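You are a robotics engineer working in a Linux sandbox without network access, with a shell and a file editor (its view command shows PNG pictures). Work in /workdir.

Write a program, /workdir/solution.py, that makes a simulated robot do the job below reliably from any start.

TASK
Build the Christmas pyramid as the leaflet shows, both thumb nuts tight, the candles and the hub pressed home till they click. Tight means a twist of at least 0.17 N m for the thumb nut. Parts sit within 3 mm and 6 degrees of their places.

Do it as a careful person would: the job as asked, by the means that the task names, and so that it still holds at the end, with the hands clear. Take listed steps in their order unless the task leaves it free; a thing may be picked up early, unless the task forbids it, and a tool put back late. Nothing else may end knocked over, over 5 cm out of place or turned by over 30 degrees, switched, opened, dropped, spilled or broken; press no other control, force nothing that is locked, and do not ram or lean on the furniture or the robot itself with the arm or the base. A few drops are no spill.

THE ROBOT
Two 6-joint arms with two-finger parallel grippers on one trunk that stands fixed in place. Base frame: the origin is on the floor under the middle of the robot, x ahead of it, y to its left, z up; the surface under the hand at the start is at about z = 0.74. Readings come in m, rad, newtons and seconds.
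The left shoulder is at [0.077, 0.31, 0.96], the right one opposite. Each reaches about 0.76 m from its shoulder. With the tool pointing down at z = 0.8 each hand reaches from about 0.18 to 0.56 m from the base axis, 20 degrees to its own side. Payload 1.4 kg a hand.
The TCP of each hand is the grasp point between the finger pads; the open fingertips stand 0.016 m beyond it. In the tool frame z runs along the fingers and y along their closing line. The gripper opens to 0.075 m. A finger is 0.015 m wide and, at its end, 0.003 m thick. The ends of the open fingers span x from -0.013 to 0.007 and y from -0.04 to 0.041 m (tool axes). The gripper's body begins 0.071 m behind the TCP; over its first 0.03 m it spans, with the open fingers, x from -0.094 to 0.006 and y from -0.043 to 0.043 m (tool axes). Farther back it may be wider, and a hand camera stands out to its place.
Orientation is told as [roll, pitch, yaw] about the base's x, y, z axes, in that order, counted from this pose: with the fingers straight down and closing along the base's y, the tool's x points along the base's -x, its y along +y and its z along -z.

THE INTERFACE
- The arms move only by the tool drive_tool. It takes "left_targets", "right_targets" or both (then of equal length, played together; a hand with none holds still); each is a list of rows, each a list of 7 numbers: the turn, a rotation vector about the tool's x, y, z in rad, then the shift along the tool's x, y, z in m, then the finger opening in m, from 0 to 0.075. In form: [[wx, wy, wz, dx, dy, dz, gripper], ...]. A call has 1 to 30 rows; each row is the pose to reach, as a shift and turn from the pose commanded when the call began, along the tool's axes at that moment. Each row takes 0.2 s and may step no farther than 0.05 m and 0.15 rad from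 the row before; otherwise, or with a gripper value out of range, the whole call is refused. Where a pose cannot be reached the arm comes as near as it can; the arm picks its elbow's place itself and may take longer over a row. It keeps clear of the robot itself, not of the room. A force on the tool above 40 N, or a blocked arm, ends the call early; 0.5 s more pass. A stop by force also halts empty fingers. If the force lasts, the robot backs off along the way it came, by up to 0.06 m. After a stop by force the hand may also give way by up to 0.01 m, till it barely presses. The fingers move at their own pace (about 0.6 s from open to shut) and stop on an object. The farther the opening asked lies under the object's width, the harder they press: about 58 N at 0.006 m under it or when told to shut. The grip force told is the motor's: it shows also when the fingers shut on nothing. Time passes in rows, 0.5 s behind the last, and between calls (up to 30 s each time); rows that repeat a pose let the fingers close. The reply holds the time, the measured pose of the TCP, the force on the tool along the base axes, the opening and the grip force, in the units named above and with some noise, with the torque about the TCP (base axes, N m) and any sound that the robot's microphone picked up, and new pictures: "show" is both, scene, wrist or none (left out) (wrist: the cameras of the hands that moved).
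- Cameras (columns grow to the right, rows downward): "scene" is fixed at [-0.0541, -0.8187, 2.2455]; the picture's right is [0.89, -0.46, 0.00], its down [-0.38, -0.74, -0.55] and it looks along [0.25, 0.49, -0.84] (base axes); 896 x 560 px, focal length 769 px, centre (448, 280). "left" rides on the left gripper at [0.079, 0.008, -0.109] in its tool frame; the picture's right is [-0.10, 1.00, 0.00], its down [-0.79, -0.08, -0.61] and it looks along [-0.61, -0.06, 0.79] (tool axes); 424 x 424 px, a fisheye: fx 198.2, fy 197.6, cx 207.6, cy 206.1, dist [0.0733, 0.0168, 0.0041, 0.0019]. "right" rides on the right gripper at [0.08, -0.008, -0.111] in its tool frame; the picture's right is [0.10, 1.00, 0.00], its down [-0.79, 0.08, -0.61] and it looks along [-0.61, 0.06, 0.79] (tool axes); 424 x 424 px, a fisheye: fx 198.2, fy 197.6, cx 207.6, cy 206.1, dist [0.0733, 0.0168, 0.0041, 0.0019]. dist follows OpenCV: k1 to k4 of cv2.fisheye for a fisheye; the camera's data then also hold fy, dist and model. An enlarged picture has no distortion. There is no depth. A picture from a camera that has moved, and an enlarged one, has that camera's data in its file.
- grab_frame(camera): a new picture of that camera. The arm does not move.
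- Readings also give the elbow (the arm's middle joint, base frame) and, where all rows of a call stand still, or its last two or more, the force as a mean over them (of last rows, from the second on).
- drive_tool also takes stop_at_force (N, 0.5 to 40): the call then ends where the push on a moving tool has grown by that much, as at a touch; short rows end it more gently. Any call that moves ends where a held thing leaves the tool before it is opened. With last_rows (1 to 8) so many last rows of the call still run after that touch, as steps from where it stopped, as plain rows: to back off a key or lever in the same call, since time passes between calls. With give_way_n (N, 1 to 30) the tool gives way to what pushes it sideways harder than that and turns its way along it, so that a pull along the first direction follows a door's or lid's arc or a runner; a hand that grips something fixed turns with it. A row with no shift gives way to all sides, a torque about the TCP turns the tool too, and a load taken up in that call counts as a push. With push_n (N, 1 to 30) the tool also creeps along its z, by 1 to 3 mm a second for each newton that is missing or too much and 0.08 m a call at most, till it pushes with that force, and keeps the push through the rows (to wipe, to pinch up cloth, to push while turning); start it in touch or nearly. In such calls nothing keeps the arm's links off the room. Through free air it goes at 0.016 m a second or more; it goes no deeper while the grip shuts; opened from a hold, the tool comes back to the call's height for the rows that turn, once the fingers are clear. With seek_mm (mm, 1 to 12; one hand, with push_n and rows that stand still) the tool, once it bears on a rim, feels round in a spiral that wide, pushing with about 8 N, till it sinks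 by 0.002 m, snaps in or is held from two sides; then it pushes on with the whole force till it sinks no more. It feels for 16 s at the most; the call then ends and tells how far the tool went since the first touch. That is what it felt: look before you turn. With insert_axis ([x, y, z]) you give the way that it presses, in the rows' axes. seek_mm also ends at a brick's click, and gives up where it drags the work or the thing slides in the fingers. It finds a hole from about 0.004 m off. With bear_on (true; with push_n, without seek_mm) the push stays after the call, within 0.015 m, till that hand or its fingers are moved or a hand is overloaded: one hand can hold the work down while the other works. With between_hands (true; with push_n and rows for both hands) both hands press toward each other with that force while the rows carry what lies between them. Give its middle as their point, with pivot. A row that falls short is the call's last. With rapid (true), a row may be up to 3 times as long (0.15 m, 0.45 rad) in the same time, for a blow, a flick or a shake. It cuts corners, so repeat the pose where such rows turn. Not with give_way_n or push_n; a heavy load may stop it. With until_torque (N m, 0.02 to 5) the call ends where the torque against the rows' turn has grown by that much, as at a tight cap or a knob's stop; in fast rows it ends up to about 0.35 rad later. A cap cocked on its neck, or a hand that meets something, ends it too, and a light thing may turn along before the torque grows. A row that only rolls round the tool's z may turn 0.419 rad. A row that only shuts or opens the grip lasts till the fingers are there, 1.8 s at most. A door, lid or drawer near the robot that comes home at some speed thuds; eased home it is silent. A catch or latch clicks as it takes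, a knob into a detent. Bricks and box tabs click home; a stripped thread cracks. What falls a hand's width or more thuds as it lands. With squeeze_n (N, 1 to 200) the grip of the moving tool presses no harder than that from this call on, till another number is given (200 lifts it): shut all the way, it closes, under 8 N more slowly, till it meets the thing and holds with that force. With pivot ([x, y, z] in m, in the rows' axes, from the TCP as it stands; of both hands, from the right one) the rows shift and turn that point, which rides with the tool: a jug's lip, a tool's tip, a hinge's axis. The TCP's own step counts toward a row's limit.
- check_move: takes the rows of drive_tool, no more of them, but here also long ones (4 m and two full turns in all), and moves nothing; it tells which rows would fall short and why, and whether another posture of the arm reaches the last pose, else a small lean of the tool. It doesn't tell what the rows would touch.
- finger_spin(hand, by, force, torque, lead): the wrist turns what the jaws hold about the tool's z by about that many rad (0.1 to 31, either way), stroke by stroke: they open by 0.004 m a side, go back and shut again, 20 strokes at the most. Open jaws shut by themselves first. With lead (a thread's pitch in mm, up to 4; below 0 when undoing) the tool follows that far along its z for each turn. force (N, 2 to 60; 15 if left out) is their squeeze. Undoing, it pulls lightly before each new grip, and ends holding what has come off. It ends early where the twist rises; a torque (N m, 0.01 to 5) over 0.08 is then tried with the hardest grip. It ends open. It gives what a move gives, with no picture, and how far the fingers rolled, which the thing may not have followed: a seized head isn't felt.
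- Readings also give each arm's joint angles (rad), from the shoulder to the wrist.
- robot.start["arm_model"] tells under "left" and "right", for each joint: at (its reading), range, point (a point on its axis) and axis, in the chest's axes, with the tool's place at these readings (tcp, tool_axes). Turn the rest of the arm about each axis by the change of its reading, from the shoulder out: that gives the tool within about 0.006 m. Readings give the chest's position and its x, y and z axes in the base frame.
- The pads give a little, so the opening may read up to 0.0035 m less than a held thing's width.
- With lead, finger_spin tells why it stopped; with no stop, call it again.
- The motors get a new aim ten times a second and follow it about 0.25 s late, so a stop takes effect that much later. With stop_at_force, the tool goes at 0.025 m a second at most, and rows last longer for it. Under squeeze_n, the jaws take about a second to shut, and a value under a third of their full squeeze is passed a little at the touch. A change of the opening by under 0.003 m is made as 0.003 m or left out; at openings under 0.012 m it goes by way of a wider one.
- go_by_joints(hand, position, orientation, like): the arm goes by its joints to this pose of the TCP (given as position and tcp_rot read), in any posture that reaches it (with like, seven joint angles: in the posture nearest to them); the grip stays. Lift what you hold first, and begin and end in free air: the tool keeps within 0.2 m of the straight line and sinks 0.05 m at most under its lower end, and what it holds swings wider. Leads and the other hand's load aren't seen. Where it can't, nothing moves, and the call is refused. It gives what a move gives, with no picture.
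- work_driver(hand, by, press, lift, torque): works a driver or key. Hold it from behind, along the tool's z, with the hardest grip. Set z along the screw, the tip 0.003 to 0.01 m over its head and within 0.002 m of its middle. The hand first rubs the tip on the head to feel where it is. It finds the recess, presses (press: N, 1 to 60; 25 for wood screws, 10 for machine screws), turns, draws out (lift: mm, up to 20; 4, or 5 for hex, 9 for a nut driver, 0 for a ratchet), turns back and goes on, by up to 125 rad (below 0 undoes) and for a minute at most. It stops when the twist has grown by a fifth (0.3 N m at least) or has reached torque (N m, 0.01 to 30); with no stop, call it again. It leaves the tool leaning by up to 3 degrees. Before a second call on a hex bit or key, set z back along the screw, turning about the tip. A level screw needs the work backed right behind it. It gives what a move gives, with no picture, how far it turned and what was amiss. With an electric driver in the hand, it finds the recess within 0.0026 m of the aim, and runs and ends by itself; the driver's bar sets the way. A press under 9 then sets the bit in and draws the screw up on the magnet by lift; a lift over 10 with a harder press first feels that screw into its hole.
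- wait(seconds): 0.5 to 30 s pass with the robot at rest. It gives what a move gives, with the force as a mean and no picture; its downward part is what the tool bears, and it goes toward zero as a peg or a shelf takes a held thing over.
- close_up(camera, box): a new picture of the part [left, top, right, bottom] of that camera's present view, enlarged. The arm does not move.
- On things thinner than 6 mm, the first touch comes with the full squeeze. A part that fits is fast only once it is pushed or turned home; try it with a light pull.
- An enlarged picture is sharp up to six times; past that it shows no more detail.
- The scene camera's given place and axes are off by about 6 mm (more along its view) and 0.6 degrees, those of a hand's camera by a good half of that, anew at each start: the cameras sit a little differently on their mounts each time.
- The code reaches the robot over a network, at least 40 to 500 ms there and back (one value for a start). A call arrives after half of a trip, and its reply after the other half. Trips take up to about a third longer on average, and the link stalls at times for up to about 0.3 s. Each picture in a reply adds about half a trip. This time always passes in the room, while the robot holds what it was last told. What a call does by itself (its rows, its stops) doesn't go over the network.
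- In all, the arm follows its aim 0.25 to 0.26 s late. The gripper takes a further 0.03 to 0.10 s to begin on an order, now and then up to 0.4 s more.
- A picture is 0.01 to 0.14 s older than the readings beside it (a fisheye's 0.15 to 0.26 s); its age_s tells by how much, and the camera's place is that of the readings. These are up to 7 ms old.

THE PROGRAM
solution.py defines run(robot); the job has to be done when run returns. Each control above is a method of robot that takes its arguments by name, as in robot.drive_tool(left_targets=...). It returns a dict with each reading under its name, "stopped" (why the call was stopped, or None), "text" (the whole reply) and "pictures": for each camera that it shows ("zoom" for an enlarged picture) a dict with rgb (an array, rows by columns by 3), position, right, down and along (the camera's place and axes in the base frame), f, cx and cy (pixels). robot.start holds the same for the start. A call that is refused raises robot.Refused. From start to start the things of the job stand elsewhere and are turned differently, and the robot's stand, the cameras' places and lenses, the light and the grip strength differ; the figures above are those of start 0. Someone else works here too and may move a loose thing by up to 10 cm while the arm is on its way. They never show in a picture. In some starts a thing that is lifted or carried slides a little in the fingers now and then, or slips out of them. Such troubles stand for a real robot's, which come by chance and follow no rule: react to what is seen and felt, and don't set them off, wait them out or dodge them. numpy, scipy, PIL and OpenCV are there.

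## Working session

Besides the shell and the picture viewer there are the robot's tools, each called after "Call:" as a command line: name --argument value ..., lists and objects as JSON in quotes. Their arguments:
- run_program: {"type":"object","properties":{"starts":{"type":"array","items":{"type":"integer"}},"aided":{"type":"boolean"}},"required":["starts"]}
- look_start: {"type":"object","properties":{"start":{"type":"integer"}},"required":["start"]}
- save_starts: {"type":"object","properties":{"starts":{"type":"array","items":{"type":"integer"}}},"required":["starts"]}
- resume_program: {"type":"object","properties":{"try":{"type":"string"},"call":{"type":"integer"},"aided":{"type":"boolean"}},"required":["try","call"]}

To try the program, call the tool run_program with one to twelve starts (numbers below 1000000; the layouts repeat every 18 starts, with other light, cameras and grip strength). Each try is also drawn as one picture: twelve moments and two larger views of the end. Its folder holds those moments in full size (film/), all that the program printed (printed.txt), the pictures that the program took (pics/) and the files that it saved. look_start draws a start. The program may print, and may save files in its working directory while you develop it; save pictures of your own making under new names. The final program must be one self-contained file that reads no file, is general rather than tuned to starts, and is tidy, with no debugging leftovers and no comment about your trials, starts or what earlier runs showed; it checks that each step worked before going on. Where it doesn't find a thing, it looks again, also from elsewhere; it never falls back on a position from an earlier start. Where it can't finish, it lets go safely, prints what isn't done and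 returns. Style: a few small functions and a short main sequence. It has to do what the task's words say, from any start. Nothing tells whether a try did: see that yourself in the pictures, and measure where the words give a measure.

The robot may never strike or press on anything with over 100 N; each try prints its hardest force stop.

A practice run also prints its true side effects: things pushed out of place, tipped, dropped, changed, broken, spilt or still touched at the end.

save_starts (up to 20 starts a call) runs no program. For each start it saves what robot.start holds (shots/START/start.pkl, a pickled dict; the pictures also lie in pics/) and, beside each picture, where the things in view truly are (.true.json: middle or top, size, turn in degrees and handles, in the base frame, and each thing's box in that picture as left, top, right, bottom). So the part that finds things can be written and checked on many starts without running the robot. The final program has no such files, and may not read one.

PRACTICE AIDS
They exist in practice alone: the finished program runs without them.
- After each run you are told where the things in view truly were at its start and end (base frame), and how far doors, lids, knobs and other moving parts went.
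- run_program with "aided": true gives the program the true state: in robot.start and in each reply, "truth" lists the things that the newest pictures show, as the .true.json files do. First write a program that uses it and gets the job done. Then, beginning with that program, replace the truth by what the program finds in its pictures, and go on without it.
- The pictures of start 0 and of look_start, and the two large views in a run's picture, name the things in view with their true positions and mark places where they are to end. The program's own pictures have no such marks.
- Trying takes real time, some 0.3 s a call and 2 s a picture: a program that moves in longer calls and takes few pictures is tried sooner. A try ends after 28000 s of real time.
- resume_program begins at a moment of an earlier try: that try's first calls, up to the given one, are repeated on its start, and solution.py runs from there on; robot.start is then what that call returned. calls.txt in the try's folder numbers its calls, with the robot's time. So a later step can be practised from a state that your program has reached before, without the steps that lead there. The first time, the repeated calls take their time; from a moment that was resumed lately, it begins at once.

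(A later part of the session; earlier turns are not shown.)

```bash
cd /workdir/dev; cat p01*.py p02*.py p03*.py
```

```text
"""Builds the Christmas pyramid with two arms and their hand cameras.

Every part has a small solid model. Its edges are matched to the pictures in one
Kalman filter, which also learns how far the soft arms are from their readings.
"""
import os
os.environ.setdefault('OPENBLAS_NUM_THREADS', '1')
from contextlib import contextmanager, suppress
from functools import cache, cached_property
from itertools import islice, product
import cv2
import numpy as np
from numpy import cos, degrees, pi, radians, sin
from numpy.linalg import inv, norm
from scipy.linalg import block_diag
from scipy.spatial import ConvexHull, cKDTree
from scipy.spatial.transform import Rotation

cv2.setNumThreads(1)
MM = 1e-3
X, Y, Z = np.eye(3)
TABLE = 0.74
BOARD_TOP = TABLE + 16 * MM
RANDOM = np.random.default_rng(0)


class Trouble(Exception):
    """A step did not work."""


# ---------------------------------------------------------------- poses

def first(option):
    return option[0]


def unit(v):
    v = np.asarray(v, float)
    return v / np.maximum(norm(v, axis=-1, keepdims=True), 1e-12)


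def frame(rot=None, at=(0, 0, 0)):
    pose = np.eye(4)
    if rot is not None:
        pose[:3, :3] = rot
    pose[:3, 3] = at
    return pose


def rotation(vector):
    return cv2.Rodrigues(np.array(vector, float))[0]


def rotvec(pose):
    return Rotation.from_matrix(pose[:3, :3]).as_rotvec()


def twist_of(pose):
    return np.r_[rotvec(pose), pose[:3, 3]]


def turn(vector, about=(0, 0, 0)):
    rot = rotation(vector)
    return frame(rot, about - rot @ np.asarray(about, float))


def shift(vector):
    return frame(None, vector)


def backed(pose, distance):
    return pose @ shift(-distance * Z)


def raised(pose, height):
    return shift(height * Z) @ pose


def apply(pose, points):
    return np.asarray(points, float) @ pose[:3, :3].T + pose[:3, 3]


def swing(a, b):
    """The smallest rotation vector that takes direction a to direction b."""
    axis = np.cross(a, b)
    angle = np.arctan2(norm(axis), np.dot(a, b))
    return unit(axis if norm(axis) > 1e-9 else np.cross(a, (0.6, 0.8, 0.1))) * angle


def angle_between(a, b):
    return np.arccos(np.clip(np.dot(unit(a), unit(b)), -1, 1))


def bearing(vector):
    return np.arctan2(vector[1], vector[0])


def adjoint(pose):
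    """Maps a small turn and shift in a frame's own axes to a twist about the origin."""
    rot, out = pose[:3, :3], np.zeros((6, 6))
    out[:3, :3] = out[3:, 3:] = rot
    out[3:, :3] = np.cross(pose[:3, 3], rot.T).T
    return out


def blend(a, b, share):
    return frame(a[:3, :3] @ rotation(share * rotvec(inv(a) @ b)), a[:3, 3] + share * (b - a)[:3, 3])


def stride(a, b, length, angle):
    """How many steps of a given length and angle lie between two poses."""
    return max(norm((b - a)[:3, 3]) / length, norm(rotvec(inv(a) @ b)) / angle)


def spread(turns, shifts):
    """Six standard deviations, from degrees and millimetres."""
    return np.r_[radians(turns) * np.ones(3), MM * np.ones(3) * shifts]


# ---------------------------------------------------------------- shapes (sizes in mm)

# Mean and spread of each material's tone: log brightness, log red/green, log green/blue.
TONES = np.array([
    [-0.05, 0.00, 0.00, 0.30, 0.025, 0.025],   # table
    [0.05, 0.255, 0.165, 0.28, 0.025, 0.035],  # pine
    [-0.15, 0.375, 0.385, 0.32, 0.03, 0.06],   # beech
    [-1.10, 1.35, 0.05, 0.40, 0.35, 0.25],     # red
    [-0.50, 0.39, 0.95, 0.42, 0.06, 0.33],     # gold
    [-0.45, 0.19, 0.10, 0.42, 0.06, 0.10],     # steel
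    [-0.05, 0.16, -0.02, 0.30, 0.03, 0.04],    # snow
    [-0.20, 0.24, 0.11, 0.28, 0.035, 0.06],    # wax
    [-1.35, -0.60, 0.45, 0.35, 0.28, 0.17],    # fir
    [-0.70, 0.52, 0.52, 0.30, 0.07, 0.15],     # walnut
    [-1.40, 0.45, 0.35, 0.60, 0.45, 0.40],     # dark: burnt rims, holes
    [-1.60, 0.14, -0.03, 0.45, 0.12, 0.14],    # black
    [-0.15, 0.42, 0.70, 0.40, 0.10, 0.35],     # flame
    [0.00, 0.17, 0.01, 0.35, 0.035, 0.05]])    # paper
TABLETOP, PINE, BEECH, RED, GOLD, STEEL, SNOW, WAX, FIR, WALNUT, DARK, BLACK, FLAME, PAPER = range(14)
DEEPENING = np.zeros((len(TONES), 3))   # wood has a richer colour in the shade
DEEPENING[[PINE, BEECH]] = (0, 0.07, 0.15), (0, 0.18, 0.55)


def circle(radius, z=0.0, at=(0, 0), sides=40):
    a = np.arange(sides) * 2 * pi / sides
    return np.c_[at[0] + radius * cos(a), at[1] + radius * sin(a), np.full(sides, z)]


def rectangle(x0, x1, y0, y1, z=0.0):
    return np.array([[x0, y0, z], [x1, y0, z], [x1, y1, z], [x0, y1, z]], float)


class Shape:
    """A solid made of convex slices, with points along its edges and over its faces."""

    def __init__(self, step=1.5, spacing=2.5):
        self.step, self.spacing, self.edges, self.slices, self.skin = step, spacing, [], [], []

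    def edge(self, a, b, normals, material, crease=False, hole=False):
        count = int(norm(b - a) / self.step + 0.6) or 1
        if norm(b - a) > 1e-6:
            points = (a + np.outer((np.arange(count) + 0.5) / count, b - a)) * MM
            facts = [*unit(b - a), *normals[0], *normals[1], material, crease, hole]
            self.edges.append(np.c_[points, np.tile(facts, (count, 1))])

    def cover(self, ring, other, normals, material):
        along, across = (np.linspace(0, 1, int(norm(d, axis=1).max() / self.spacing) + 2)[:, None, None]
                         for d in (np.roll(ring, -1, 0) - ring, other - ring))
        a, b = (r + along * (np.roll(r, -1, 0) - r) for r in (ring, other))
        points = (a + across[..., None] * (b - a)) * MM
        normals = np.broadcast_to(normals, points.shape).reshape(-1, 3)
        self.skin.append(np.c_[points.reshape(-1, 3), normals, np.full(len(normals), material)])

    def loft(self, rings, material, side=None, creases=()):
        """Joins rings that run anticlockwise, from the bottom up."""
        rings, side = np.array(rings, float), material if side is None else side
        after = np.roll(rings, -1, 1)
        walls = unit(np.cross(after[1:] - rings[:-1], rings[1:] - after[:-1]))
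        up = unit(np.cross(rings[-1], after[-1]).sum(0))
        faces = [np.tile(-up, (len(rings[0]), 1)), *walls, np.tile(up, (len(rings[0]), 1))]
        for k, ring in enumerate(rings):
            for i, corner in enumerate(ring):
                self.edge(corner, after[k, i], (faces[k][i], faces[k + 1][i]), side, k in creases)
                if k:
                    self.edge(rings[k - 1, i], corner, (faces[k][i - 1], faces[k][i]), side)
            if k and np.dot(ring[0] - rings[k - 1, 0], up) > 1e-6:
                normals = np.vstack([faces[k], up, -up])
                corners = np.vstack(rings[k - 1:k + 1]) * MM
                self.slices.append((np.c_[normals, (corners @ normals.T).max(0)], material, side))
                self.cover(rings[k - 1], ring, faces[k], side)
        for k in (0, -1):
            self.cover(rings[k], np.tile(rings[k].mean(0), (len(rings[k]), 1)), faces[k], material)
        return self

    def lathe(self, profile, material, at=(0, 0), sides=32, creases=()):
        return self.loft([circle(r, z, at, sides) for r, z in profile], material, creases=creases)

    def box(self, x0, x1, y0, y1, z0, z1, material, pose=np.eye(4), creases=()):
        return self.loft([apply(pose, rectangle(x0, x1, y0, y1, z)) for z in (z0, z1)], material, creases=creases)

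    def hole(self, outline, normal, material):
        for a, b in zip(outline, np.roll(outline, 1, 0)):
            self.edge(a, b, (normal, unit(outline.mean(0) - (a + b) / 2)), material, hole=True)
        return self

    def done(self):
        edges, skin = np.vstack(self.edges), np.vstack(self.skin)
        self.points, self.tangents, self.one, self.other = np.split(edges[:, :12], 4, axis=1)
        self.material, self.crease, self.is_hole = edges[:, 12].astype(int), *(edges[:, 13:].T > 0)
        most = max(len(s[0]) for s in self.slices)
        self.planes = np.array([np.vstack([p[:1]] * (most - len(p)) + [p]) for p, _, _ in self.slices], 'f4')
        self.paint = np.array([s[1:] for s in self.slices])
        self.middle = (skin[:, :3].min(0) + skin[:, :3].max(0)) / 2
        self.radius = norm(skin[:, :3] - self.middle, axis=1).max()
        cells = np.round(skin[:, :6] / ([self.spacing * MM] * 3 + [1.5] * 3))
        self.skin = skin[np.unique(cells, axis=0, return_index=True)[1]]
        self.cloud = self.skin[:, :3]
        return self

    def cast(self, origin, rays):
        """How far each unit ray goes till it meets the solid, and what it meets."""
        reach, material = np.full(len(rays), np.inf), np.zeros(len(rays), int)
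        offset = self.middle - origin
        near = np.flatnonzero(offset @ offset - np.maximum(rays @ offset, 0) ** 2 < self.radius ** 2)
        if len(near):
            normals = self.planes[..., :3]
            rate = np.tensordot(rays[near].astype('f4'), normals, (1, 2)) + np.float32(1e-9)
            crossing = (self.planes[..., 3] - normals @ origin.astype('f4')) / rate
            entries = np.where(rate < 0, crossing, np.float32(-9))
            entry = entries.max(2)
            entry[(entry > np.where(rate > 0, crossing, np.float32(9)).min(2)) | (entry < 0)] = np.inf
            first, rows = entry.argmin(1), np.arange(len(near))
            on_wall = entries[rows, first].argmax(1) < normals.shape[1] - 2
            reach[near], material[near] = entry[rows, first], self.paint[first, on_wall.astype(int)]
        return reach, material


def base_shape():
    shape = Shape().lathe([(77.65, 0), (77.7, 12.7), (75.6, 15.5)], BEECH, sides=48)
    shape.lathe([(12, 15.5), (11, 28)], GOLD).hole(circle(3.15, 28, sides=16), Z, GOLD)
    for at in (-62, 62):
        shape.lathe([(2.93, 15.5), (2.93, 122.1), (1.7, 124)], STEEL, (0, at), 24)
        shape.lathe([(8.5, 15.5), (11.05, 28.8)], GOLD, (at, 0)).hole(circle(6.15, 28.8, (at, 0), 24), Z, GOLD)
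    return shape


def turntable_shape():
    shape = Shape().lathe([(1.5, 0), (2.95, 1.9), (2.95, 132.1), (1.5, 134)], STEEL, sides=24)
    for at in circle(29, sides=3):
        shape.lathe([(11.1, 21.1), (5.1, 33.4), (8.55, 33.4), (2.8, 44.3), (6, 44.3), (0.5, 56.2)], FIR, at, 16)
    return shape.lathe([(43.6, 10.5), (43.6, 15)], SNOW, sides=48, creases=(1,))


def column_shape():
    half = [(9.2, -43), (9.9, -42.2), (9.9, -30), (7.8, -25.9), (9.4, -21), (7.4, -15.4)]
    shape = Shape().lathe(half + [(8.3, 0)] + [(r, -z) for r, z in half[::-1]], RED)
    return shape.hole(circle(3.6, 43, sides=16), Z, RED).hole(circle(3.6, -43, sides=16), -Z, RED)


def candle_shape():
    return Shape(1).lathe([(5.9, 0), (5.9, 50)], WAX).lathe([(1.6, 50), (3.25, 54.4), (0.6, 64)], FLAME)


def bar_shape():
    corners = np.array([(1, 1), (-1, 1), (-1, -1), (1, -1)]) * (69.7, 5.75)
    outline = np.vstack([circle(6.15, 0, at, 32)[np.arange(8 * k, 8 * k + 9) % 32] for k, at in enumerate(corners)])
    shape = Shape().loft([outline - 5 * Z, outline + 5 * Z], WALNUT)
    for x, face in product((-62, 0, 62), (-1, 1)):
        shape.hole(circle(3.7, 5 * face, (x, 0), 16), face * Z, WALNUT)
    return shape


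def nut_shape():
    shape = Shape(1, 2).lathe([(8, 0), (8.2, 3.2), (12.3, 7.2), (12.3, 18.8), (6, 25)], GOLD, creases=(0, 4))
    return shape.hole(circle(3, sides=16), -Z, GOLD)


def hub_shape():
    shape = Shape(1).lathe([(27, 0), (27, 16.3), (26, 17.4)], RED, sides=48)
    for k in range(6):
        shape.hole(apply(turn(Z * k * pi / 3), rectangle(15.9, 22.2, -3.15, 3.15, 17.4)), Z, RED)
    shape.lathe([(6.5, 17.4), (6.7, 35), (7.8, 40.4), (1, 49.5)], GOLD)
    return shape.hole(circle(3, sides=16), -Z, RED)


def vane_shape():
    shape = Shape(1.5, 2).box(-5, 36.8, -4.4, 4.4, 0, 16, BEECH, creases=(1,))
    shape.loft([rectangle(-w, w, -w, w, z) for w, z in ((2, -11), (2.9, -10), (2.9, 0))], BEECH)
    blade = [(32.9, -7), (78.9, -20), (88.9, -14), (88.9, 14), (78.9, 20), (32.9, 7)]
    pitch = frame(rotation(X * pi / 6), 12 * Z)
    return shape.loft([apply(pitch, np.c_[blade, [z] * 6]) for z in (-1.5, 1.5)], PINE, DARK, creases=(0, 1))


def board_shape():
    return Shape(3, 4).box(-139.9, 139.9, -104.8, 104.8, 0, 16, PINE)


def leaflet_shape():
    shape = Shape(5, 7).box(0, 2, -213, 213, 0, 298, PAPER, turn(Y * radians(28)))
    return shape.box(0, 174, -213, 213, 0, 2, PAPER)


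def finger_shape(side):
    """A finger in the tool's axes, with its pad at y = 0."""
    levels = [(-63, -91, 10, 2.8, 22), (-51, -91, 9.8, 2.8, 21.5), (-44, -65, 9.3, 2.1, 19), (-34, -47, 8.7, 1.3, 15),
              (-18, -32, 7.7, 0, 9), (-2, -18, 6.9, 0, 5.2), (16, -5.5, 6, 0, 2.7)]
    return Shape(1, 4).loft([rectangle(x0, x1, *sorted((side * y0, side * y1)), z)
                             for z, x0, x1, y0, y1 in levels], BLACK)


def palm_shape(side):
    shape = Shape(9, 11).box(-98, 10, -43, 43, -89, -62, BLACK).box(-96, -76, -20, 20, -110, -89, BLACK)
    shape.lathe([(30, -200), (30, -89)], BLACK, (-44, 0), 16)
    return shape.box(-15, 76, 8 * side - 6, 8 * side + 6, -128, -116, BLACK)


def lens_shape(side):
    return Shape(9, 11).box(74, 100, 8 * side - 13, 8 * side + 13, -134, -108, BLACK)


SHAPES = {make.__name__[:-6]: make().done() for make in (
    base_shape, turntable_shape, column_shape, candle_shape, bar_shape, nut_shape, hub_shape, vane_shape,
    board_shape, leaflet_shape)}
KIT = dict(base=1, board=2, leaflet=1, turntable=1, hub=1, column=2, bar=1, nut=2, vane=6, candle=2)
CLICKING = 'candle', 'hub'
```

```bash
cd /workdir/dev; cat p04*.py p05*.py; sed -n 1,200p p03*.py | head -0
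```

```text
# ---------------------------------------------------------------- the filter

class Belief:
    """The joint covariance of all bodies' small errors."""

    def __init__(self):
        self.cov, self.bodies = np.zeros((0, 0)), []

    def add(self, body, doubt):
        self.cov = block_diag(self.cov, np.diag(np.square(doubt)))
        self.bodies.append(body)
        return slice(len(self.cov) - len(doubt), len(self.cov))

    def estimates(self):
        return [body.local for body in self.bodies]

    def step(self, estimates, change):
        for body, local in zip(self.bodies, estimates):
            body.local = body.stepped(local, change[body.slot])

    @contextmanager
    def on_trial(self):
        """What is learned within is dropped again."""
        estimates, cov = self.estimates(), self.cov.copy()
        yield
        self.step(estimates, np.zeros(len(cov)))
        self.cov = cov

    def absorb(self, estimates, link, information, pull):
        """Takes in a measurement of link @ errors that is given by its normal equations."""
        shared = self.cov @ link.T
        gain = shared @ inv(np.eye(len(link)) + information @ link @ shared)
        self.step(estimates, gain @ pull)
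        self.cov -= gain @ information @ shared.T
        self.cov = (self.cov + self.cov.T) / 2


class Body:
    """Something with an uncertain pose in the frame of its parent, or of the room."""

    def __init__(self, belief, local, doubt, parent=None):
        self.belief, self.local, self.parent = belief, local, parent
        self.slot = belief.add(self, doubt)

    @property
    def pose(self):
        return self.parent.pose @ self.local if self.parent else self.local

    def stepped(self, local, change):
        return local @ frame(rotation(change[:3]), change[3:])

    def twist(self):
        """How each error in the belief moves this body."""
        twist = self.parent.twist() if self.parent else np.zeros((6, len(self.belief.cov)))
        twist[:, self.slot] += adjoint(self.pose)
        return twist

    def link(self, other):
        """How each error moves this body against another one, in its own axes."""
        return adjoint(inv(self.pose)) @ (self.twist() - (other.twist() if other else 0))

    def loosen(self, doubt, about=None):
        axes = np.eye(6) if about is None else adjoint(inv(self.pose) @ about)
        self.belief.cov[self.slot, self.slot] += axes @ np.diag(np.square(doubt)) @ axes.T

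    def fade(self, share):
        self.belief.cov[self.slot] *= share
        self.belief.cov[:, self.slot] *= share

    def put(self, local, doubt, parent=None):
        self.local, self.parent = local, parent
        self.fade(0)
        self.loosen(doubt)

    def attach(self, parent):
        change = np.eye(len(self.belief.cov))
        change[self.slot] = self.link(parent)
        self.belief.cov = change @ self.belief.cov @ change.T
        self.local, self.parent = inv(parent.pose) @ self.pose if parent else self.pose, parent

    def tie(self, pose, doubt, other=None):
        """Takes in that the body is at this pose, as far as the doubt in its own axes allows."""
        weight = np.diag(doubt ** -2.0)
        self.belief.absorb(self.belief.estimates(), self.link(other), weight, weight @ twist_of(inv(self.pose) @ pose))


class Part(Body):
    """It is known once it is found, fitted while it sits in its seat, and fast once it has clicked or is tight."""

    def __init__(self, belief, kind, shape=None):
        super().__init__(belief, np.eye(4), np.zeros(6))
        self.kind, self.shape, self.turned = kind, shape or SHAPES[kind], 0
        self.known = self.fitted = self.fast = False

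    @property
    def load(self):
        return [body for body in self.belief.bodies if body.parent is self]

    @property
    def middle(self):
        return apply(self.pose, self.shape.middle)

    @property
    def cloud(self):
        return apply(self.pose, self.shape.cloud)

    def surrounds(self, point):
        offset = apply(inv(self.pose), point) - self.shape.middle
        return (np.abs(offset) < np.ptp(self.shape.cloud, axis=0) / 2 + 4 * MM).all()

    def forget(self):
        self.put(self.pose, np.zeros(6))
        self.known = self.fitted = False

    def unsettle(self, scale=1):
        """Allows for the ways in which the part may have moved unseen."""
        if self.kind in ('base', 'board', 'leaflet') and not self.parent:
            self.loosen(scale * spread((0.1, 0.1, 5), (5, 5, 0.1)))
        elif self.fitted:
            self.loosen(spread((1, 1, 12 * scale if self.kind == 'turntable' else 1), (0.3, 0.3, 1)))
            self.parent.unsettle(scale)
        elif self.parent:
            self.loosen(scale * spread((2, 7, 2), (3, 0.7, 4)), self.parent.pose)
        else:
            self.loosen(scale * spread(5, (4, 4, 2)), shift(self.middle))

    @property
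    def solid(self):
        return self.shape, self.pose


# ---------------------------------------------------------------- pictures

def tone_of(rgb):
    red, green, blue = np.moveaxis(np.log(rgb + np.float32(8)), -1, 0)
    return np.stack([(red + green + blue) / 3, red - green, green - blue], -1)


def table_tone(rgb):
    """The tone of the green table top, against which all other tones are told."""
    tone = tone_of(cv2.blur(rgb, (5, 5)).astype('f4'))
    bright = tone[tone[..., 0] > 4.6]
    green = bright[bright[:, 1] < np.percentile(bright[:, 1], 5) + 0.045]
    return np.r_[5.14, np.median(green[:, 1:], axis=0)].astype('f4')


def likeness(tone, material):
    away, width = tone - TONES[material, :3], TONES[material, 3:] + (0, 0.02, 0.03)
    return (1 + np.square((away + away[..., :1] * DEEPENING[material]) / width).sum(-1) / 8) ** -2


class View:
    """One picture with its lens; the camera is a body whose pose the filter keeps."""

    def __init__(self, picture, camera=None, white=0):
        self.camera, self.white, self.rgb = camera, white, picture['rgb']
        self.focal = np.array([picture['f'], picture.get('fy', picture['f'])], 'f4')
        self.centre = np.array([picture['cx'], picture['cy']], 'f4') - 0.5
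        self.size = np.array(self.rgb.shape[1::-1])
        self.bend = np.array(picture['dist'], 'f4') if picture.get('model') == 'fisheye' else None
        self.smooth = cv2.GaussianBlur(self.rgb.astype('f4'), (0, 0), 0.7)
        self.free = np.pad(np.ones(self.size[::-1] - 8, bool), 4)
        if self.bend is not None:
            self.free &= norm(self.pixels() - self.centre, axis=-1) < 225

    @cached_property
    def likenesses(self):
        """How much each pixel, at half the size, looks like each material."""
        tone = tone_of(cv2.resize(self.smooth, None, fx=0.5, fy=0.5, interpolation=cv2.INTER_AREA)) - self.white
        return np.array([likeness(tone, material) for material in range(len(TONES))], 'f2')

    def pixels(self):
        return np.indices(self.size).T

    def warp(self, theta):
        return theta * (1 + np.polyval(self.bend[::-1], theta ** 2) * theta ** 2)

    def project(self, local):
        if self.bend is None:
            return self.centre + self.focal * local[..., :2] / np.maximum(local[..., 2:], 1e-3)
        off = np.hypot(local[..., :1], local[..., 1:2]) + 1e-12
        return self.centre + self.focal * local[..., :2] / off * self.warp(np.arctan2(off, local[..., 2:]))

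    def rays(self, pixels):
        flat = (pixels - self.centre) / self.focal
        if self.bend is None:
            return unit(np.c_[flat, np.ones(len(flat))])
        table = np.linspace(0, 1.6, 800)
        theta = np.interp(norm(flat, axis=1), self.warp(table), table)[:, None]
        return np.c_[unit(flat) * sin(theta), cos(theta)]

    def index(self, pixels):
        column, row = np.moveaxis(np.clip(pixels + 0.5, 0, self.size[0] - 1).astype(int), -1, 0)
        return row, column

    def holds(self, pixels):
        return self.free[self.index(pixels)]

    def colours(self, pixels):
        return cv2.remap(self.smooth, pixels.astype('f4'), None, cv2.INTER_LINEAR, borderMode=cv2.BORDER_REPLICATE)


def cast(solids, origin, rays):
    """Distance, material and number of the first solid along each ray; the table is number -1."""
    reach = np.where(rays[:, 2] < -0.02, (TABLE - origin[2]) / np.minimum(rays[:, 2], -0.02), 9.0)
    material, number = np.full(len(rays), TABLETOP), np.full(len(rays), -1)
    for k, (shape, pose) in enumerate(solids):
        found, paint = shape.cast(pose[:3, :3].T @ (origin - pose[:3, 3]), rays @ pose[:3, :3])
        nearer = found < reach
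        reach[nearer], material[nearer], number[nearer] = found[nearer], paint[nearer], k
    return reach, material, number


class Outline:
    """The edge points of one solid that a view should show, with their normals in the picture."""

    def __init__(self, view, shape, pose, solids):
        self.view, eye = view, view.camera.pose
        local = inv(eye) @ pose
        sight = unit(apply(inv(local), (0, 0, 0)) - shape.points)
        one, other = (np.einsum('ij,ij->i', normal, sight) for normal in (shape.one, shape.other))
        rim = (one * other < 0) & ~shape.is_hole
        keep = np.flatnonzero(rim | (np.where(shape.is_hole, one, np.minimum(one, other) * shape.crease) > 0.15))
        points = apply(local, shape.points[keep])
        pixels = view.project(points)
        seen = np.flatnonzero(view.holds(pixels) & (points[:, 2] > 0.02))
        gap = np.clip(np.ptp(pixels[seen], axis=0).max() / 35, 2, 8) if len(seen) else 1
        seen = seen[np.unique(np.round(pixels[seen] / gap) @ (1, 4096), return_index=True)[1]]
        keep, points, pixels = keep[seen], points[seen], pixels[seen]
        hole = shape.is_hole[keep]
        slope = np.stack([view.project(points + 1e-5 * axis) - pixels for axis in local[:3, :3].T], -1) / 1e-5
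        along = np.einsum('nij,nj->ni', slope, shape.tangents[keep])
        normal = unit(along[:, ::-1] * (1, -1))
        gain = np.einsum('ni,nij->nj', normal, slope)
        outward = shape.other[keep] + shape.one[keep] * ~hole[:, None]
        sign = np.where(np.einsum('nj,nj->n', gain, outward) < 0, -1, 1)[:, None]
        normal, gain, scale = normal * sign, gain * sign, norm(gain, axis=1)
        reach, behind, number = cast(solids, eye[:3, 3], view.rays(pixels + 1.5 * normal) @ eye[:3, :3].T)
        depth, paint = shape.cast(apply(inv(local), (0, 0, 0)), view.rays(pixels - 1.5 * normal) @ local[:3, :3])
        inside = np.where(np.isfinite(depth) & ~hole, paint, shape.material[keep])
        slack = 0.5 * MM + np.where(rim[keep], 1.5, 7) / scale
        ok = ((reach > norm(points, axis=1) - slack) | (number < 0)) & (norm(along, axis=1) > 0.25 * scale)
        self.index, self.pixels, self.normal, self.scale = keep[ok], pixels[ok], normal[ok], scale[ok]
        self.inside, self.outside = inside[ok], np.where(hole, DARK, behind)[ok]
        self.rows = np.c_[np.cross(shape.points[self.index], gain[ok]), gain[ok]]
        self.sight = apply(inv(local), (0, 0, 0)) - shape.middle

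    def edges(self, reach):
        """Where edges cross each normal within reach, in pixels, and how well they suit the outline."""
        steps, side = np.arange(-reach - 2, reach + 3), self.normal[:, None, ::-1] * (1, -1)
        line = self.pixels[:, None] + steps[:, None] * self.normal[:, None]
        rgb = sum(self.view.colours(line + k * side) for k in (-1.2, 0, 1.2)) / 3
        tone = tone_of(rgb) - self.view.white
        rise = norm(rgb[:, 2:] - rgb[:, :-2], axis=-1)
        before, here, after = rise[:, :-2], rise[:, 1:-1], rise[:, 2:]
        peak = (here >= after) & (here > before)
        place = steps[2:-2] + peak * 0.5 * (before - after) / np.minimum(before - 2 * here + after, -1e-6)
        jump = norm((tone[:, 3:-1] - tone[:, 1:-3]) * (0.45, 1, 1), axis=-1)
        inside, outside = likeness(tone[:, :-4], self.inside[:, None]), likeness(tone[:, 4:], self.outside[:, None])
        return place, peak * np.clip((jump - 0.012) / 0.1, 0, 1) * (0.08 + inside) * (0.25 + 0.75 * outside)


def best_step(rows, strength, mean, cov, blur):
    """Samples the motions that the belief allows for the one that puts most points on edges."""
    values, vectors = np.linalg.eigh(cov)
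    root = vectors * np.sqrt(np.maximum(values, 0))
    moves, reach = (rows @ root).astype('f4'), strength.shape[1] // 2
    starts = (rows @ mean + reach + 0.5).astype('f4')
    centre, width, lines = np.zeros(len(mean)), np.eye(len(mean)), np.arange(len(rows)) * (2 * reach + 1)
    for sigma in np.geomspace(max(blur, 1.3), 1.3, 5):
        near = cv2.GaussianBlur(strength.astype('f4'), (0, 1), sigma, borderType=cv2.BORDER_CONSTANT)
        merit = np.log(0.06 + near * (2.5 * sigma)).ravel() * min(1, 60 / len(rows))
        tries = centre + RANDOM.standard_normal((500, len(mean))) @ width.T
        places = np.clip(starts + tries.astype('f4') @ moves.T, 0, 2 * reach).astype(int)
        score = merit[lines + places].sum(1) - 0.5 * np.square(tries).sum(1)
        best = tries[np.argsort(-score)[:25]]
        centre = (best.mean(0) + best[0]) / 2
        width = np.linalg.cholesky(0.85 * np.cov(best.T) + 0.15 * width @ width.T + 1e-9 * np.eye(len(mean)))
    return mean + root @ best[0]


class Fit:
    """The change of the estimates that lays a part's outline on the edges in a view."""

    def __init__(self, world, part, view):
        self.belief, self.part, self.before = world.belief, part, world.belief.estimates()
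        self.change, self.expected = np.zeros(len(self.belief.cov)), 0
        for stage in range(5):
            self.outline, self.share, self.count = Outline(view, part.shape, part.pose, world.solids(view)), 0.0, 0
            self.expected = self.expected or len(self.outline.rows)
            if len(self.outline.rows) < 10 or self.improve(0.4 ** stage) < 0.7 + 0.3 * stage:
                break
        self.belief.step(self.before, 0 * self.change)

    def improve(self, trust):
        outline, rows = self.outline, self.outline.rows
        self.link = self.part.link(outline.view.camera)
        shared = self.belief.cov @ self.link.T
        cov, mean = self.link @ shared, -self.link @ self.change
        doubt = trust * np.sqrt(np.mean(np.sum(rows @ cov * rows, axis=1)))
        place, strength = outline.edges(int(np.clip(4 * doubt, 5, 70)))
        step = best_step(rows, strength, mean * (trust == 1), cov * trust ** 2, doubt / 2) if doubt > 1.2 else 0 * mean
        noise = (0.5 ** 2 + (0.08 * MM * outline.scale) ** 2) * max(1, len(rows) / 30)
        for sigma in (2.2, 1.6, 1.2, 1.0, 1.0):
            match = strength * np.exp(-0.5 * np.square((place - (rows @ step)[:, None]) / sigma))
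            total = match.sum(1)
            weight, offset = total / (total + 0.03), (match * place).sum(1) / (total + 1e-9)
            self.information = rows.T * (weight / noise) @ rows
            self.pull = rows.T @ (weight / noise * offset) - self.information @ mean
            gain = np.linalg.solve(np.eye(6) + self.information @ cov, self.pull)
            step = mean + cov @ gain
        self.change = shared @ gain
        self.belief.step(self.before, self.change)
        plain = np.where(outline.inside == outline.outside, 0.3, 1)
        self.share, self.count = np.average(total / (total + 0.06), weights=plain), len(rows)
        self.surprise = np.sqrt(max(gain @ cov @ gain, 0))  #DEV
        return np.sqrt(np.mean(np.square(rows @ step)))

    def keep(self):
        """The models' sizes are not exact, so the distance from the camera counts for less."""
        depth = np.r_[0, 0, 0, self.outline.sight * 0.13 * MM / self.part.shape.radius]
        soften = inv(np.eye(6) + self.information @ (np.diag(spread(0.08, 0.08) ** 2) + np.outer(depth, depth)))
        self.belief.absorb(self.before, self.link, soften @ self.information, soften @ self.pull)
```

```bash
cd /workdir/dev; cat p06*.py p07*.py
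```

```text
# ---------------------------------------------------------------- the arms

DOWN = np.diag([-1.0, 1, -1])
JOINT_PLACES = np.array([[0.06, 0, 0], [0.08, 0, 0], [0.08, 0, 0.264], [0.325, 0, 0.324], [0.325, 0, 0.25],
                         [0.325, 0, 0.2147]])
JOINT_ZERO = np.array([0, 0, pi / 2, pi / 2, pi / 2, 0])
JOINT_LOW = np.array([-1.5, -1.0, 0.45, -1.536, 0.035, -2.059])
JOINT_HIGH = np.array([1.5, 2.06, 3.05, 1.536, 3.107, 2.059])
STIFFNESS = np.array([80.0, 80, 80, 10, 10, 10])
DRAW_IN = np.array([0, -0.49, 1, -0.51, 0, 0])   # bends the elbow, keeping the tool's bearing and pitch
LIFT = np.array([0, -0.25, -0.6, 0.5, 0, 0])
MOST_LEAD = 0.118
BALL = unit([corner for corner in product((-1, 0, 1), repeat=3) if any(corner)])


def tool_pose(position, roll=0, pitch=0, yaw=0):
    return frame(Rotation.from_euler('xyz', (roll, pitch, yaw)).as_matrix() @ DOWN, position)


class Linkage(Body):
    """An arm's joints. Its estimates: each joint's offset, sag under weight and play, and the shoulder's shift."""

    def __init__(self, belief, side, chest):
        guess = np.r_[np.zeros(6), 0, 2, 1.5, 10, 10, 0, 2, 0, 0, 0, 1.5, 1.2, 0, 0, 0] * 1e-3
        doubt = np.r_[15, 15, 15, 35, 35, 35, 0, 1, 1, 6, 8, 0, 1, 0.6, 0.6, 1, 1.5, 1.5, 2, 2, 2] * 1e-3
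        super().__init__(belief, guess, doubt)
        self.side, self.shoulder = side, chest + 0.3 * side * Y
        self.axes = np.array([-side * Z, Y, Y, Y, side * X, side * Z])
        self.cached = None, None

    def stepped(self, local, change):
        return local + change

    def chain(self, joints):
        """The tool's pose, and a point on each joint's axis with its direction."""
        pose, places, axes = shift(self.shoulder), [], []
        for place, axis, angle in zip(JOINT_PLACES, self.axes, joints - JOINT_ZERO):
            places.append(apply(pose, place))
            axes.append(pose[:3, :3] @ axis)
            pose = pose @ turn(axis * angle, place)
        return pose @ frame(DOWN, (0.281, 0, 0.0837)), np.array(places), np.array(axes)

    def solve(self, poses):
        """The joints for poses of the tool; where one is too far, the elbow comes out straight."""
        x, y, z = ((poses @ (-0.044, 0, -0.1663, 1))[..., :3] - self.shoulder - JOINT_PLACES[0]).T
        heading, (ahead, left, top) = np.arctan2(y, x), (poses[..., :3, :3] @ DOWN).T.swapaxes(0, 1)
        ahead, left = cos(heading) * ahead + sin(heading) * left, cos(heading) * left - sin(heading) * ahead
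        pitch, roll, spin = np.arctan2(ahead[2], top[2]), -np.arcsin(left[2].clip(-1, 1)), np.arctan2(*left[:2])
        out, up = np.hypot(x, y) - 0.02 + 0.074 * sin(pitch), z + 0.074 * cos(pitch)
        upper, fore = 0.264, np.hypot(0.245, 0.06)
        bend = np.arccos(np.clip((out ** 2 + up ** 2 - upper ** 2 - fore ** 2) / (2 * upper * fore), -1, 1))
        lean = np.arctan2(out, up) - np.arctan2(fore * sin(bend), upper + fore * cos(bend))
        elbow = bend + np.arctan2(0.06, 0.245)
        return np.array([-self.side * heading, lean, elbow, pitch + pi - lean - elbow,
                         pi / 2 + self.side * roll, self.side * spin]).T

    def bends(self, joints, play):
        """How much each estimate turns each joint."""
        tool, places, axes = self.chain(joints)
        middles = [*((places[1:3] + places[2:4]) / 2), places[3], places[4], apply(tool, (-0.044, 0, -0.1))]
        weights = -9.81 * np.outer([1.0, 0.9, 0.4, 0.45, 0.8], Z)
        load = [np.cross(middles[max(j - 1, 0):] - places[j], weights[max(j - 1, 0):]).sum(0) @ axes[j]
                for j in range(6)]
        return np.hstack([np.eye(6), np.diag(load), -np.diag(play)])

    def read(self, joints, reading, play):
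        self.joints, self.reading, self.play = joints, reading, play
        self.bending, self.cached = self.bends(joints, play), (None, None)
        self.remainder = inv(self.chain(joints)[0]) @ reading

    def bent(self):
        if self.cached[0] is not self.local:
            self.cached = self.local, self.chain(self.joints + self.bending @ self.local[:18])
        return self.cached[1]

    @property
    def pose(self):
        return shift(self.local[18:]) @ self.bent()[0] @ self.remainder

    def twist(self):
        _, places, axes = self.bent()
        twist = np.zeros((6, len(self.belief.cov)))
        twist[:, self.slot] = np.c_[np.c_[axes, np.cross(places, axes)].T @ self.bending, np.eye(6)[:, 3:]]
        return twist

    def reading_for(self, true, play=np.zeros(6)):
        return true - self.bends(true, play) @ self.local[:18]


def slack_after(state, steps, gap):
    """Which side of its gap each joint lies on after each step."""
    states = []
    for step in steps:
        state = np.clip(state + step / gap, -1, 1)
        states.append(state)
    return np.array(states)


class Arm:
    def __init__(self, robot, belief, name):
        self.robot, self.name, self.side = robot, name, 1 if name == 'left' else -1
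        self.linkage = Linkage(belief, self.side, np.array(robot.start['chest position']))
        self.hand = Body(belief, np.eye(4), spread(0.2, 0.8), self.linkage)
        self.linkage.read(*self.posture(robot.start), np.zeros(6))
        self.held = self.grasp = self.twin = None
        self.mishaps = []
        self.note(robot.start)
        self.aim, self.sure, self.opening = self.linkage.reading, False, min(self.width, 0.075)
        self.lag, self.droop = np.array([4.4, 12, 9, 9, 10, 7]) * 1e-3, np.array([0, -2, 0, 0, 0, 0]) * 1e-3
        picture = robot.start['pictures'][name]
        axes = Rotation.from_matrix(np.c_[picture['right'], picture['down'], picture['along']]).as_matrix()
        self.camera = Body(belief, inv(self.aim) @ frame(axes, picture['position']), spread(0.4, 3), self.hand)
        self.lens, self.white = View(picture), 0
        self.fingers = [Part(belief, 'finger', finger_shape(side).done()) for side in (-1, 1)]
        self.palm, self.casing = palm_shape(self.side).done(), lens_shape(self.side).done()
        self.place_fingers()

    @property
    def pose(self):
        return self.hand.pose

    @property
    def joints(self):
        return self.solve(self.pose)

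    @property
    def motors(self):
        return self.linkage.solve(self.linkage.reading)

    def solve(self, pose):
        return self.linkage.solve(shift(-self.linkage.local[18:]) @ pose @ inv(self.hand.local))

    def pose_at(self, joints):
        return shift(self.linkage.local[18:]) @ self.linkage.chain(joints)[0] @ self.hand.local

    def motors_at(self, poses):
        return self.solve(poses) - self.linkage.bending @ self.linkage.local[:18]

    def awkwardness(self, poses):
        """A cost for poses of the tool, which grows near the joints' limits and as the elbow gets straight."""
        motors = self.motors_at(poses)
        leeway = np.minimum(motors - JOINT_LOW, JOINT_HIGH - motors).min(-1)
        cost = (3 * np.maximum(0.23 - leeway, 0) + 1.2 * np.maximum(1.45 - motors[..., 2], 0)
                + 0.1 * np.abs(motors[..., 5]) + 0.2 * np.abs(motors[..., 4] - pi / 2))
        return np.where(leeway > 0.03, cost, np.inf)

    def misgiving(self, poses):
        """A cost for poses of the tool like those in which something has gone wrong."""
        scale = np.array([0.3, 0.3, 0.3, 0.06])
        return sum(np.exp(-np.square((poses - mishap) / scale).sum((1, 2))) for mishap in self.mishaps)

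    def trunk_gap(self, motors, opening):
        """How much nearer the hand may be told to come to the robot's own trunk and shoulders."""
        x, y, z = np.abs(apply(self.linkage.chain(motors)[0], self.skin(opening))).T
        trunk = norm(np.maximum([x - 0.15, y - 0.44, z - 0.845], 0), axis=0) - 0.035
        shoulders = norm([x - 0.06, y - 0.3, np.maximum(z - 0.98, 0)], axis=0) - 0.1
        return min(trunk.min(), shoulders.min())

    def posture(self, reply):
        joints = np.delete(reply[self.name + '_joint angles'], 2)
        told = tool_pose(reply[self.name + '_position'], *reply[self.name + '_tcp_rot'])
        return joints, frame(blend(told, self.linkage.chain(joints)[0], 0.5)[:3, :3], told[:3, 3])

    def note(self, reply):
        self.width = reply[self.name + '_gripper_width']
        self.torque = reply[self.name + '_wrist_torque'][2]
        if self.held and self.held.kind in CLICKING:
            self.held.fast |= 'snap' in reply['text'] or 'click' in reply['text']

    def place_fingers(self):
        for side, finger in zip((-1, 1), self.fingers):
            finger.put(shift(side * self.width / 2 * Y), spread(0.05, (0.1, 0.3, 0.1)), self.hand)

    def moved(self, reply, path=()):
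        """Takes in the readings after a move along a path of joint angles."""
        joints, reading = self.posture(reply)
        steps = np.diff([self.motors, *path, self.linkage.solve(reading)], axis=0)
        self.linkage.read(joints, reading, slack_after(self.linkage.play, steps, 0.003)[-1])
        kept = np.exp(-norm(steps.sum(0)) / 0.5)
        self.hand.local = blend(np.eye(4), self.hand.local, kept)
        self.hand.fade(kept)
        self.hand.loosen(np.hypot(np.sqrt(1 - kept ** 2) * spread(0.2, 0.8), spread(0.06, 0.15)))
        self.note(reply)
        self.place_fingers()

    def drive(self, aims, path=(), **options):
        """Tells the arm some joint angles, one for each row."""
        poses, aims = [self.aim], np.array([self.linkage.solve(self.aim), *aims])
        aims = np.clip(aims + np.maximum(JOINT_LOW[2] - aims[:, 2:3], 0) * DRAW_IN, JOINT_LOW, JOINT_HIGH)
        for last, joints in zip(aims, aims[1:]):
            count = int(1.05 * stride(poses[-1], self.linkage.chain(joints)[0], 0.05, 0.15)) + 1
            poses += [self.linkage.chain(between)[0] for between in np.linspace(last, joints, count + 1)[1:]]
        for start in range(1, len(poses), 30):
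            rows = [[*map(float, twist_of(inv(self.aim) @ pose)), float(self.opening)] for pose in poses[start:][:30]]
            reply = self.robot.drive_tool(**{self.name + '_targets': rows}, **options)
            self.aim = poses[start:][:30][-1]
            self.note(reply)
            dev_call(self, poses, options, reply)  #DEV
            if reply['stopped'] or 'out of reach' in reply['text']:
                self.interrupted(reply)
                self.twin.interrupted(reply)
                raise Trouble(f'the {self.name} hand was stopped: {reply["stopped"] or "out of reach"}')
        self.moved(reply, path)
        return reply

    def interrupted(self, reply):
        self.moved(reply)
        self.hand.loosen(spread(0.3, 1))
        self.aim, self.sure = self.linkage.reading, False

    def pin_aim(self):
        """Rows count from the pose last told, so after a stop that pose is told anew."""
        angles = Rotation.from_matrix(self.aim[:3, :3] @ DOWN).as_euler('xyz')
        with suppress(self.robot.Refused):
            reply = self.robot.go_by_joints(hand=self.name, position=self.aim[:3, 3].tolist(),
                                            orientation=angles.tolist())
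            dev_call(self, [self.aim], dict(pin=1), reply)  #DEV
            self.moved(reply)
            self.sure = not reply['stopped']

    @property
    def lead(self):
        return self.linkage.solve(self.aim) - self.motors

    def follow(self, path, rest=0, free=True, **options):
        """Drives along true joint angles, leading each motor by the lag of its friction, which it learns."""
        steps = np.diff([self.joints, *path], axis=0)
        plays = slack_after(self.linkage.play, steps, 0.003)
        motors = np.array([self.linkage.reading_for(*state) for state in zip(path, plays)])
        sides = slack_after(np.clip((self.lead - self.droop) / self.lag, -1, 1), steps, 0.0015)
        aims = motors + self.droop + sides * self.lag
        reply = self.drive([*aims, *aims[-1:].repeat(rest, 0)], motors[:-2], **options)
        miss = self.lead - self.droop - sides[-1] * self.lag
        dev_log('     miss', (miss * 1000).round(0), sides[-1].round(1), (self.pose - self.pose_at(path[-1]))[:3, 3] * 1000)  #DEV
        if free and self.sure:
            telling = (np.abs(slack_after(np.zeros(6), steps, 0.012)[-1]) == 1) * np.clip(miss, -0.008, 0.008)
            self.lag = np.maximum(self.lag + 0.1 * telling * sides[-1], 0.002)
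            self.droop = self.droop + 0.1 * telling
        return reply

    def lead_for(self, force, pose, at):
        """How far the soft joints must be led for a point in the tool's axes to push straight down."""
        _, places, axes = self.linkage.chain(self.solve(pose))
        lead = np.cross(axes, apply(pose, at) - places) @ (-force * Z) / STIFFNESS
        return self.droop + lead + np.clip(lead, -self.lag, self.lag)

    def can_bear(self, force, pose, at):
        """The arm counts as blocked where it is told a pose too far from the one that it is in."""
        lead = self.lead_for(force, pose, at)
        return (norm((self.pose_at(self.solve(pose) + lead) - pose)[:3, 3]) < MOST_LEAD
                and self.trunk_gap(self.motors_at(pose) + lead, 0) > 5 * MM)

    def bear(self, force):
        """Pushes the held part straight down."""
        start = self.linkage.solve(self.aim)
        end = self.motors + self.lead_for(force, self.pose, self.held.local[:3, 3])
        self.drive([*np.linspace(start, end, int(np.abs(end - start).max() / 0.035) + 3)[1:], end])

    def slide(self, *poses, pace=10 * MM, **options):
        """Moves the tool along straight lines."""
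        path = []
        for a, b in zip([self.pose, *poses], poses):
            count = int(stride(a, b, pace, 0.07)) + 2
            path += [self.solve(blend(a, b, share)) for share in np.linspace(0, 1, count + 1)[1:]]
        return self.follow(path, **options)

    def sweep(self, corners, **options):
        """Moves by the joints through some postures, starting and ending gently."""
        corners = np.array([self.joints, *corners])
        fine = np.vstack([np.linspace(a, b, 12, endpoint=False) for a, b in zip(corners, corners[1:])] + [corners[-1]])
        poses = [self.pose_at(joints) for joints in fine]
        rows = np.cumsum([0] + [stride(a, b, 0.03, 0.1) + 1e-6 for a, b in zip(poses, poses[1:])])
        speeds = np.r_[0.4, np.ones(int(rows[-1])), 0.6, 0.25]
        marks = np.cumsum(speeds) / speeds.sum() * rows[-1]
        return self.follow(np.transpose([np.interp(marks, rows, joint) for joint in fine.T]), **options)

    def grip(self, opening, **options):
        self.opening = np.clip(opening, 0, 0.075)
        return self.drive([self.motors + self.droop], **options)

    def steady_torque(self):
        self.note(self.robot.wait(seconds=0.5))
        return self.torque

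    def solids(self):
        return [(self.palm, self.pose)] + [finger.solid for finger in self.fingers]

    def balls(self, joints):
        """Middles of balls that hold the links from the elbow to the wrist."""
        _, places, axes = self.linkage.chain(joints)
        return np.vstack([np.linspace(places[2], places[3], 7),
                          np.linspace(places[4], places[4] + 0.06 * self.side * axes[4], 3)])

    def skin(self, opening):
        """Points over the hand in the tool's axes."""
        fingers = [finger.shape.cloud + side * opening / 2 * Y for side, finger in zip((-1, 1), self.fingers)]
        return np.vstack([*fingers, self.palm.cloud, self.casing.cloud])

    def box_round(self, points):
        """The square of the camera's picture that holds some points."""
        pixels = self.lens.project(apply(inv(self.camera.pose), points))
        side = int(np.clip(np.ptp(pixels, axis=0).max() + 16, 72, 280))
        corner = np.clip((pixels.min(0) + pixels.max(0) - side) / 2, 2, self.lens.size - side - 2).astype(int)
        return [*corner.tolist(), *(corner + side).tolist()]

    def picture(self, box=None):
        if box is None:
            return self.robot.grab_frame(camera=self.name)['pictures'][self.name]
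        return self.robot.close_up(camera=self.name, box=box)['pictures']['zoom']

    def shoot(self, points=None):
        """A new view of the camera, enlarged round some points if they are given."""
        return View(self.picture(None if points is None else self.box_round(points)), self.camera, self.white)

    def obstacle(self, pose):
        balls = self.balls(self.solve(pose))[:, None] + 0.055 * BALL
        return np.vstack([apply(pose, self.skin(self.width)), balls.reshape(-1, 3)])


# ---------------------------------------------------------------- the world

GOOD_FIT = 0.55

# Where the left hand looks from, the right one opposite: x, y, z, and roll, pitch, yaw in degrees.
SURVEY = np.array([[0.30, 0.27, 0.99, 0, 0, 0], [0.38, 0.22, 0.98, 0, -5, 65], [0.44, 0.26, 0.99, 0, -12, 0],
                   [0.50, 0.26, 0.98, 10, -12, -75], [0.39, 0.08, 0.98, 0, -12, -20], [0.33, 0.25, 0.98, 0, 0, -70]])
TILES = None, [78, 56, 208, 186], [208, 56, 338, 186]


class World:
    def __init__(self, robot):
        self.robot, self.belief = robot, Belief()
        self.arms = self.left, self.right = [Arm(robot, self.belief, name) for name in ('left', 'right')]
        self.left.twin, self.right.twin = self.right, self.left
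        self.parts = [Part(self.belief, kind) for kind, count in KIT.items() for _ in range(count)]
        self.base, self.rim = self.all('base')[0], None
        self.spot, *self.eyes = [Body(self.belief, np.eye(4), np.zeros(6)) for _ in range(1 + 2 * len(SURVEY))]

    def all(self, kind):
        return [part for part in self.parts if part.kind == kind]

    def missing(self, kind):
        return [part for part in self.all(kind) if not part.known]

    def known(self):
        return [part for part in self.parts if part.known]

    def solids(self, view):
        """All that may hide things in a view; in an older view the hand has been masked out instead."""
        hands = self.left.solids() + self.right.solids() if view.camera.parent else []
        return [part.solid for part in self.known()] + hands

    def nearer_arm(self, part):
        return self.left if part.middle[1] > self.base.middle[1] else self.right

    def inside(self, points):
        """How far points lie inside the table's edge."""
        return -(points[..., :2] @ self.rim[:, :2].T + self.rim[:, 2]).max(-1)

    def floor(self, points):
        """The height of the table or the board under each point."""
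        over = [(np.abs(apply(inv(board.pose), points)[:, :2]) < (0.14, 0.105)).all(1) for board in self.all('board')]
        return np.where(np.any(over, axis=0), BOARD_TOP, TABLE)

    def track(self, view, part):
        """Fits a part as if it had stayed and, where that is poor, as if it had moved; keeps a good fit."""
        fit, cov = Fit(self, part, view), self.belief.cov.copy()
        for scale, good in ((1, 0.8), (3, GOOD_FIT)):
            if part.kind != 'finger' and fit.share < good and fit.expected > 20:
                kept, self.belief.cov = self.belief.cov, cov.copy()
                part.unsettle(scale)
                loose = Fit(self, part, view)
                if (loose.share > max(fit.share + 0.05 + 4 / fit.expected, GOOD_FIT + 0.03 * scale)
                        and loose.count > 0.6 * fit.expected):
                    fit = loose
                    DEV['fits'].append(f'MOVED{scale}')  #DEV
                else:
                    self.belief.cov = kept
        dev_fit(self, fit)  #DEV
        if fit.share > GOOD_FIT:
            fit.keep()
        return fit.share > GOOD_FIT

    def see(self, view, parts):
        """Fits parts to a view, one after the other; tells which of them were found there."""
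        found = [part for part in parts if self.track(view, part)]
        dev_views(self, view, parts, found)  #DEV
        return found


class Room:
    """What one arm must keep clear of, as things stand now."""

    def __init__(self, world, arm, other_poses=None, but=None):
        self.arm, self.floor, self.skins, other = arm, world.floor, {}, arm.twin
        clouds = [part.cloud for part in world.known() if part not in (arm.held, but)]
        clouds += [other.obstacle(pose) for pose in ([other.pose] if other_poses is None else other_poses)]
        self.tree = cKDTree(np.vstack(clouds), balanced_tree=False)
        self.load = apply(arm.held.local, arm.held.shape.cloud[::3]) if arm.held else None

    def distances(self, points):
        nearest = self.tree.query(points, distance_upper_bound=0.025)[0]
        return np.min([nearest, points[:, 2] - self.floor(points) + MM, points[:, 0] - 0.11], axis=0).clip(None, 0.025)

    def gap(self, pose, opening, loaded=False, care=1):
        """The arm's least distance from things beyond a margin, which grows away from the fingertips."""
        if opening not in self.skins:
            skin = self.arm.skin(opening)
            self.skins[opening] = skin, np.clip(0.07 * norm(skin * (1, 0, 1) - 0.016 * Z, axis=1) + 2 * MM, 0, 0.011)
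        skin, margin = self.skins[opening]
        gaps = [self.distances(apply(pose, skin)) - care * margin,
                self.arm.trunk_gap(self.arm.motors_at(pose), opening) - care * 0.011,
                self.tree.query(self.arm.balls(self.arm.solve(pose)), distance_upper_bound=0.08)[0] - 0.05]
        if loaded and self.load is not None:
            gaps.append(self.distances(apply(pose, self.load)) - 3 * MM)
        return min(gap.min() for gap in gaps)

    def passable(self, corners, opening, end_gaps):
        """Whether a way by the joints is free; more room is asked for away from its ends."""
        corners = np.array(corners)
        way = np.vstack([np.linspace(a, b, int(np.abs(b - a) @ (25, 25, 20, 14, 12, 7)) + 3)[1:]
                         for a, b in zip(corners, corners[1:])])[:-1]
        for joints in way[RANDOM.permutation(len(way))]:
            wanted = min(0.012, *(gap - MM + 0.02 * norm(joints - end) for gap, end in zip(end_gaps, corners[[0, -1]])))
            if self.gap(self.arm.pose_at(joints), opening, True) < wanted:
                return False
        return True


def get_clear(room, arm):
    """Takes a hand that is all but touching something a little way to where it has most room."""
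    def ease(pose):
        gaps = [room.gap(blend(arm.pose, pose, share), arm.width, True) for share in (0.25, 0.6, 1)]
        return sum(gaps) - 2 * MM * min(arm.awkwardness(pose), 5)

    if room.gap(arm.pose, arm.width, True) < 0:
        dev_log('GET CLEAR', arm.name, room.gap(arm.pose, arm.width, True))  #DEV
        arm.slide(max([shift(0.02 * way) @ arm.pose for way in BALL], key=ease), pace=6 * MM, free=False)


def detours(arm, pose):
    """Postures to pass on the way to a pose: none, then ever higher ones, then ones that also back off from the ends."""
    yield np.zeros((0, 6))
    for height in range(1, 7):
        yield arm.solve(np.array([arm.pose, pose])) + 0.12 * height * LIFT
    for size in np.linspace(0.3, 1.3, 150):
        away, near = [arm.solve(shift(size * RANDOM.normal(0.05 * Z, 0.035)) @ backed(end, size * RANDOM.uniform(0, 0.1)))
                      for end in (arm.pose, pose)]
        yield [away, *([away, near] + RANDOM.uniform(0, 0.7) * LIFT + RANDOM.normal(0, 0.12 * size, (2, 6))), near]


def travel(world, arm, pose, opening=None, rest=1):
    """Takes the hand to a pose by a free way, with its fingers going to an opening."""
    room, opening = Room(world, arm), arm.opening if opening is None else opening
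    if opening < arm.opening - 0.02:
        arm.grip(opening)
    get_clear(room, arm)
    if not arm.sure:
        arm.pin_aim()
    widest = max(arm.width, opening)
    end_gaps = [min(room.gap(at, widest, True), 4 * MM) for at in (arm.pose, pose)]
    attempt = -1  #DEV
    for vias in detours(arm, pose):
        attempt += 1  #DEV
        corners = [*np.clip(vias, JOINT_LOW + 0.08, JOINT_HIGH - 0.08), arm.solve(pose)]
        if room.passable([arm.joints, *corners], widest, end_gaps):
            dev_log('travel', arm.name, attempt, np.array(end_gaps) * 1000)  #DEV
            arm.opening = opening
            return arm.sweep(corners, rest=rest)
    raise Trouble(f'the {arm.name} hand has no free way')


def park(world, arm):
    pose = tool_pose((0.26, 0.42 * arm.side, 0.99), yaw=0.5 * arm.side)
    if norm(arm.pose[:3, 3] - pose[:3, 3]) > 0.03:
        travel(world, arm, pose)
```

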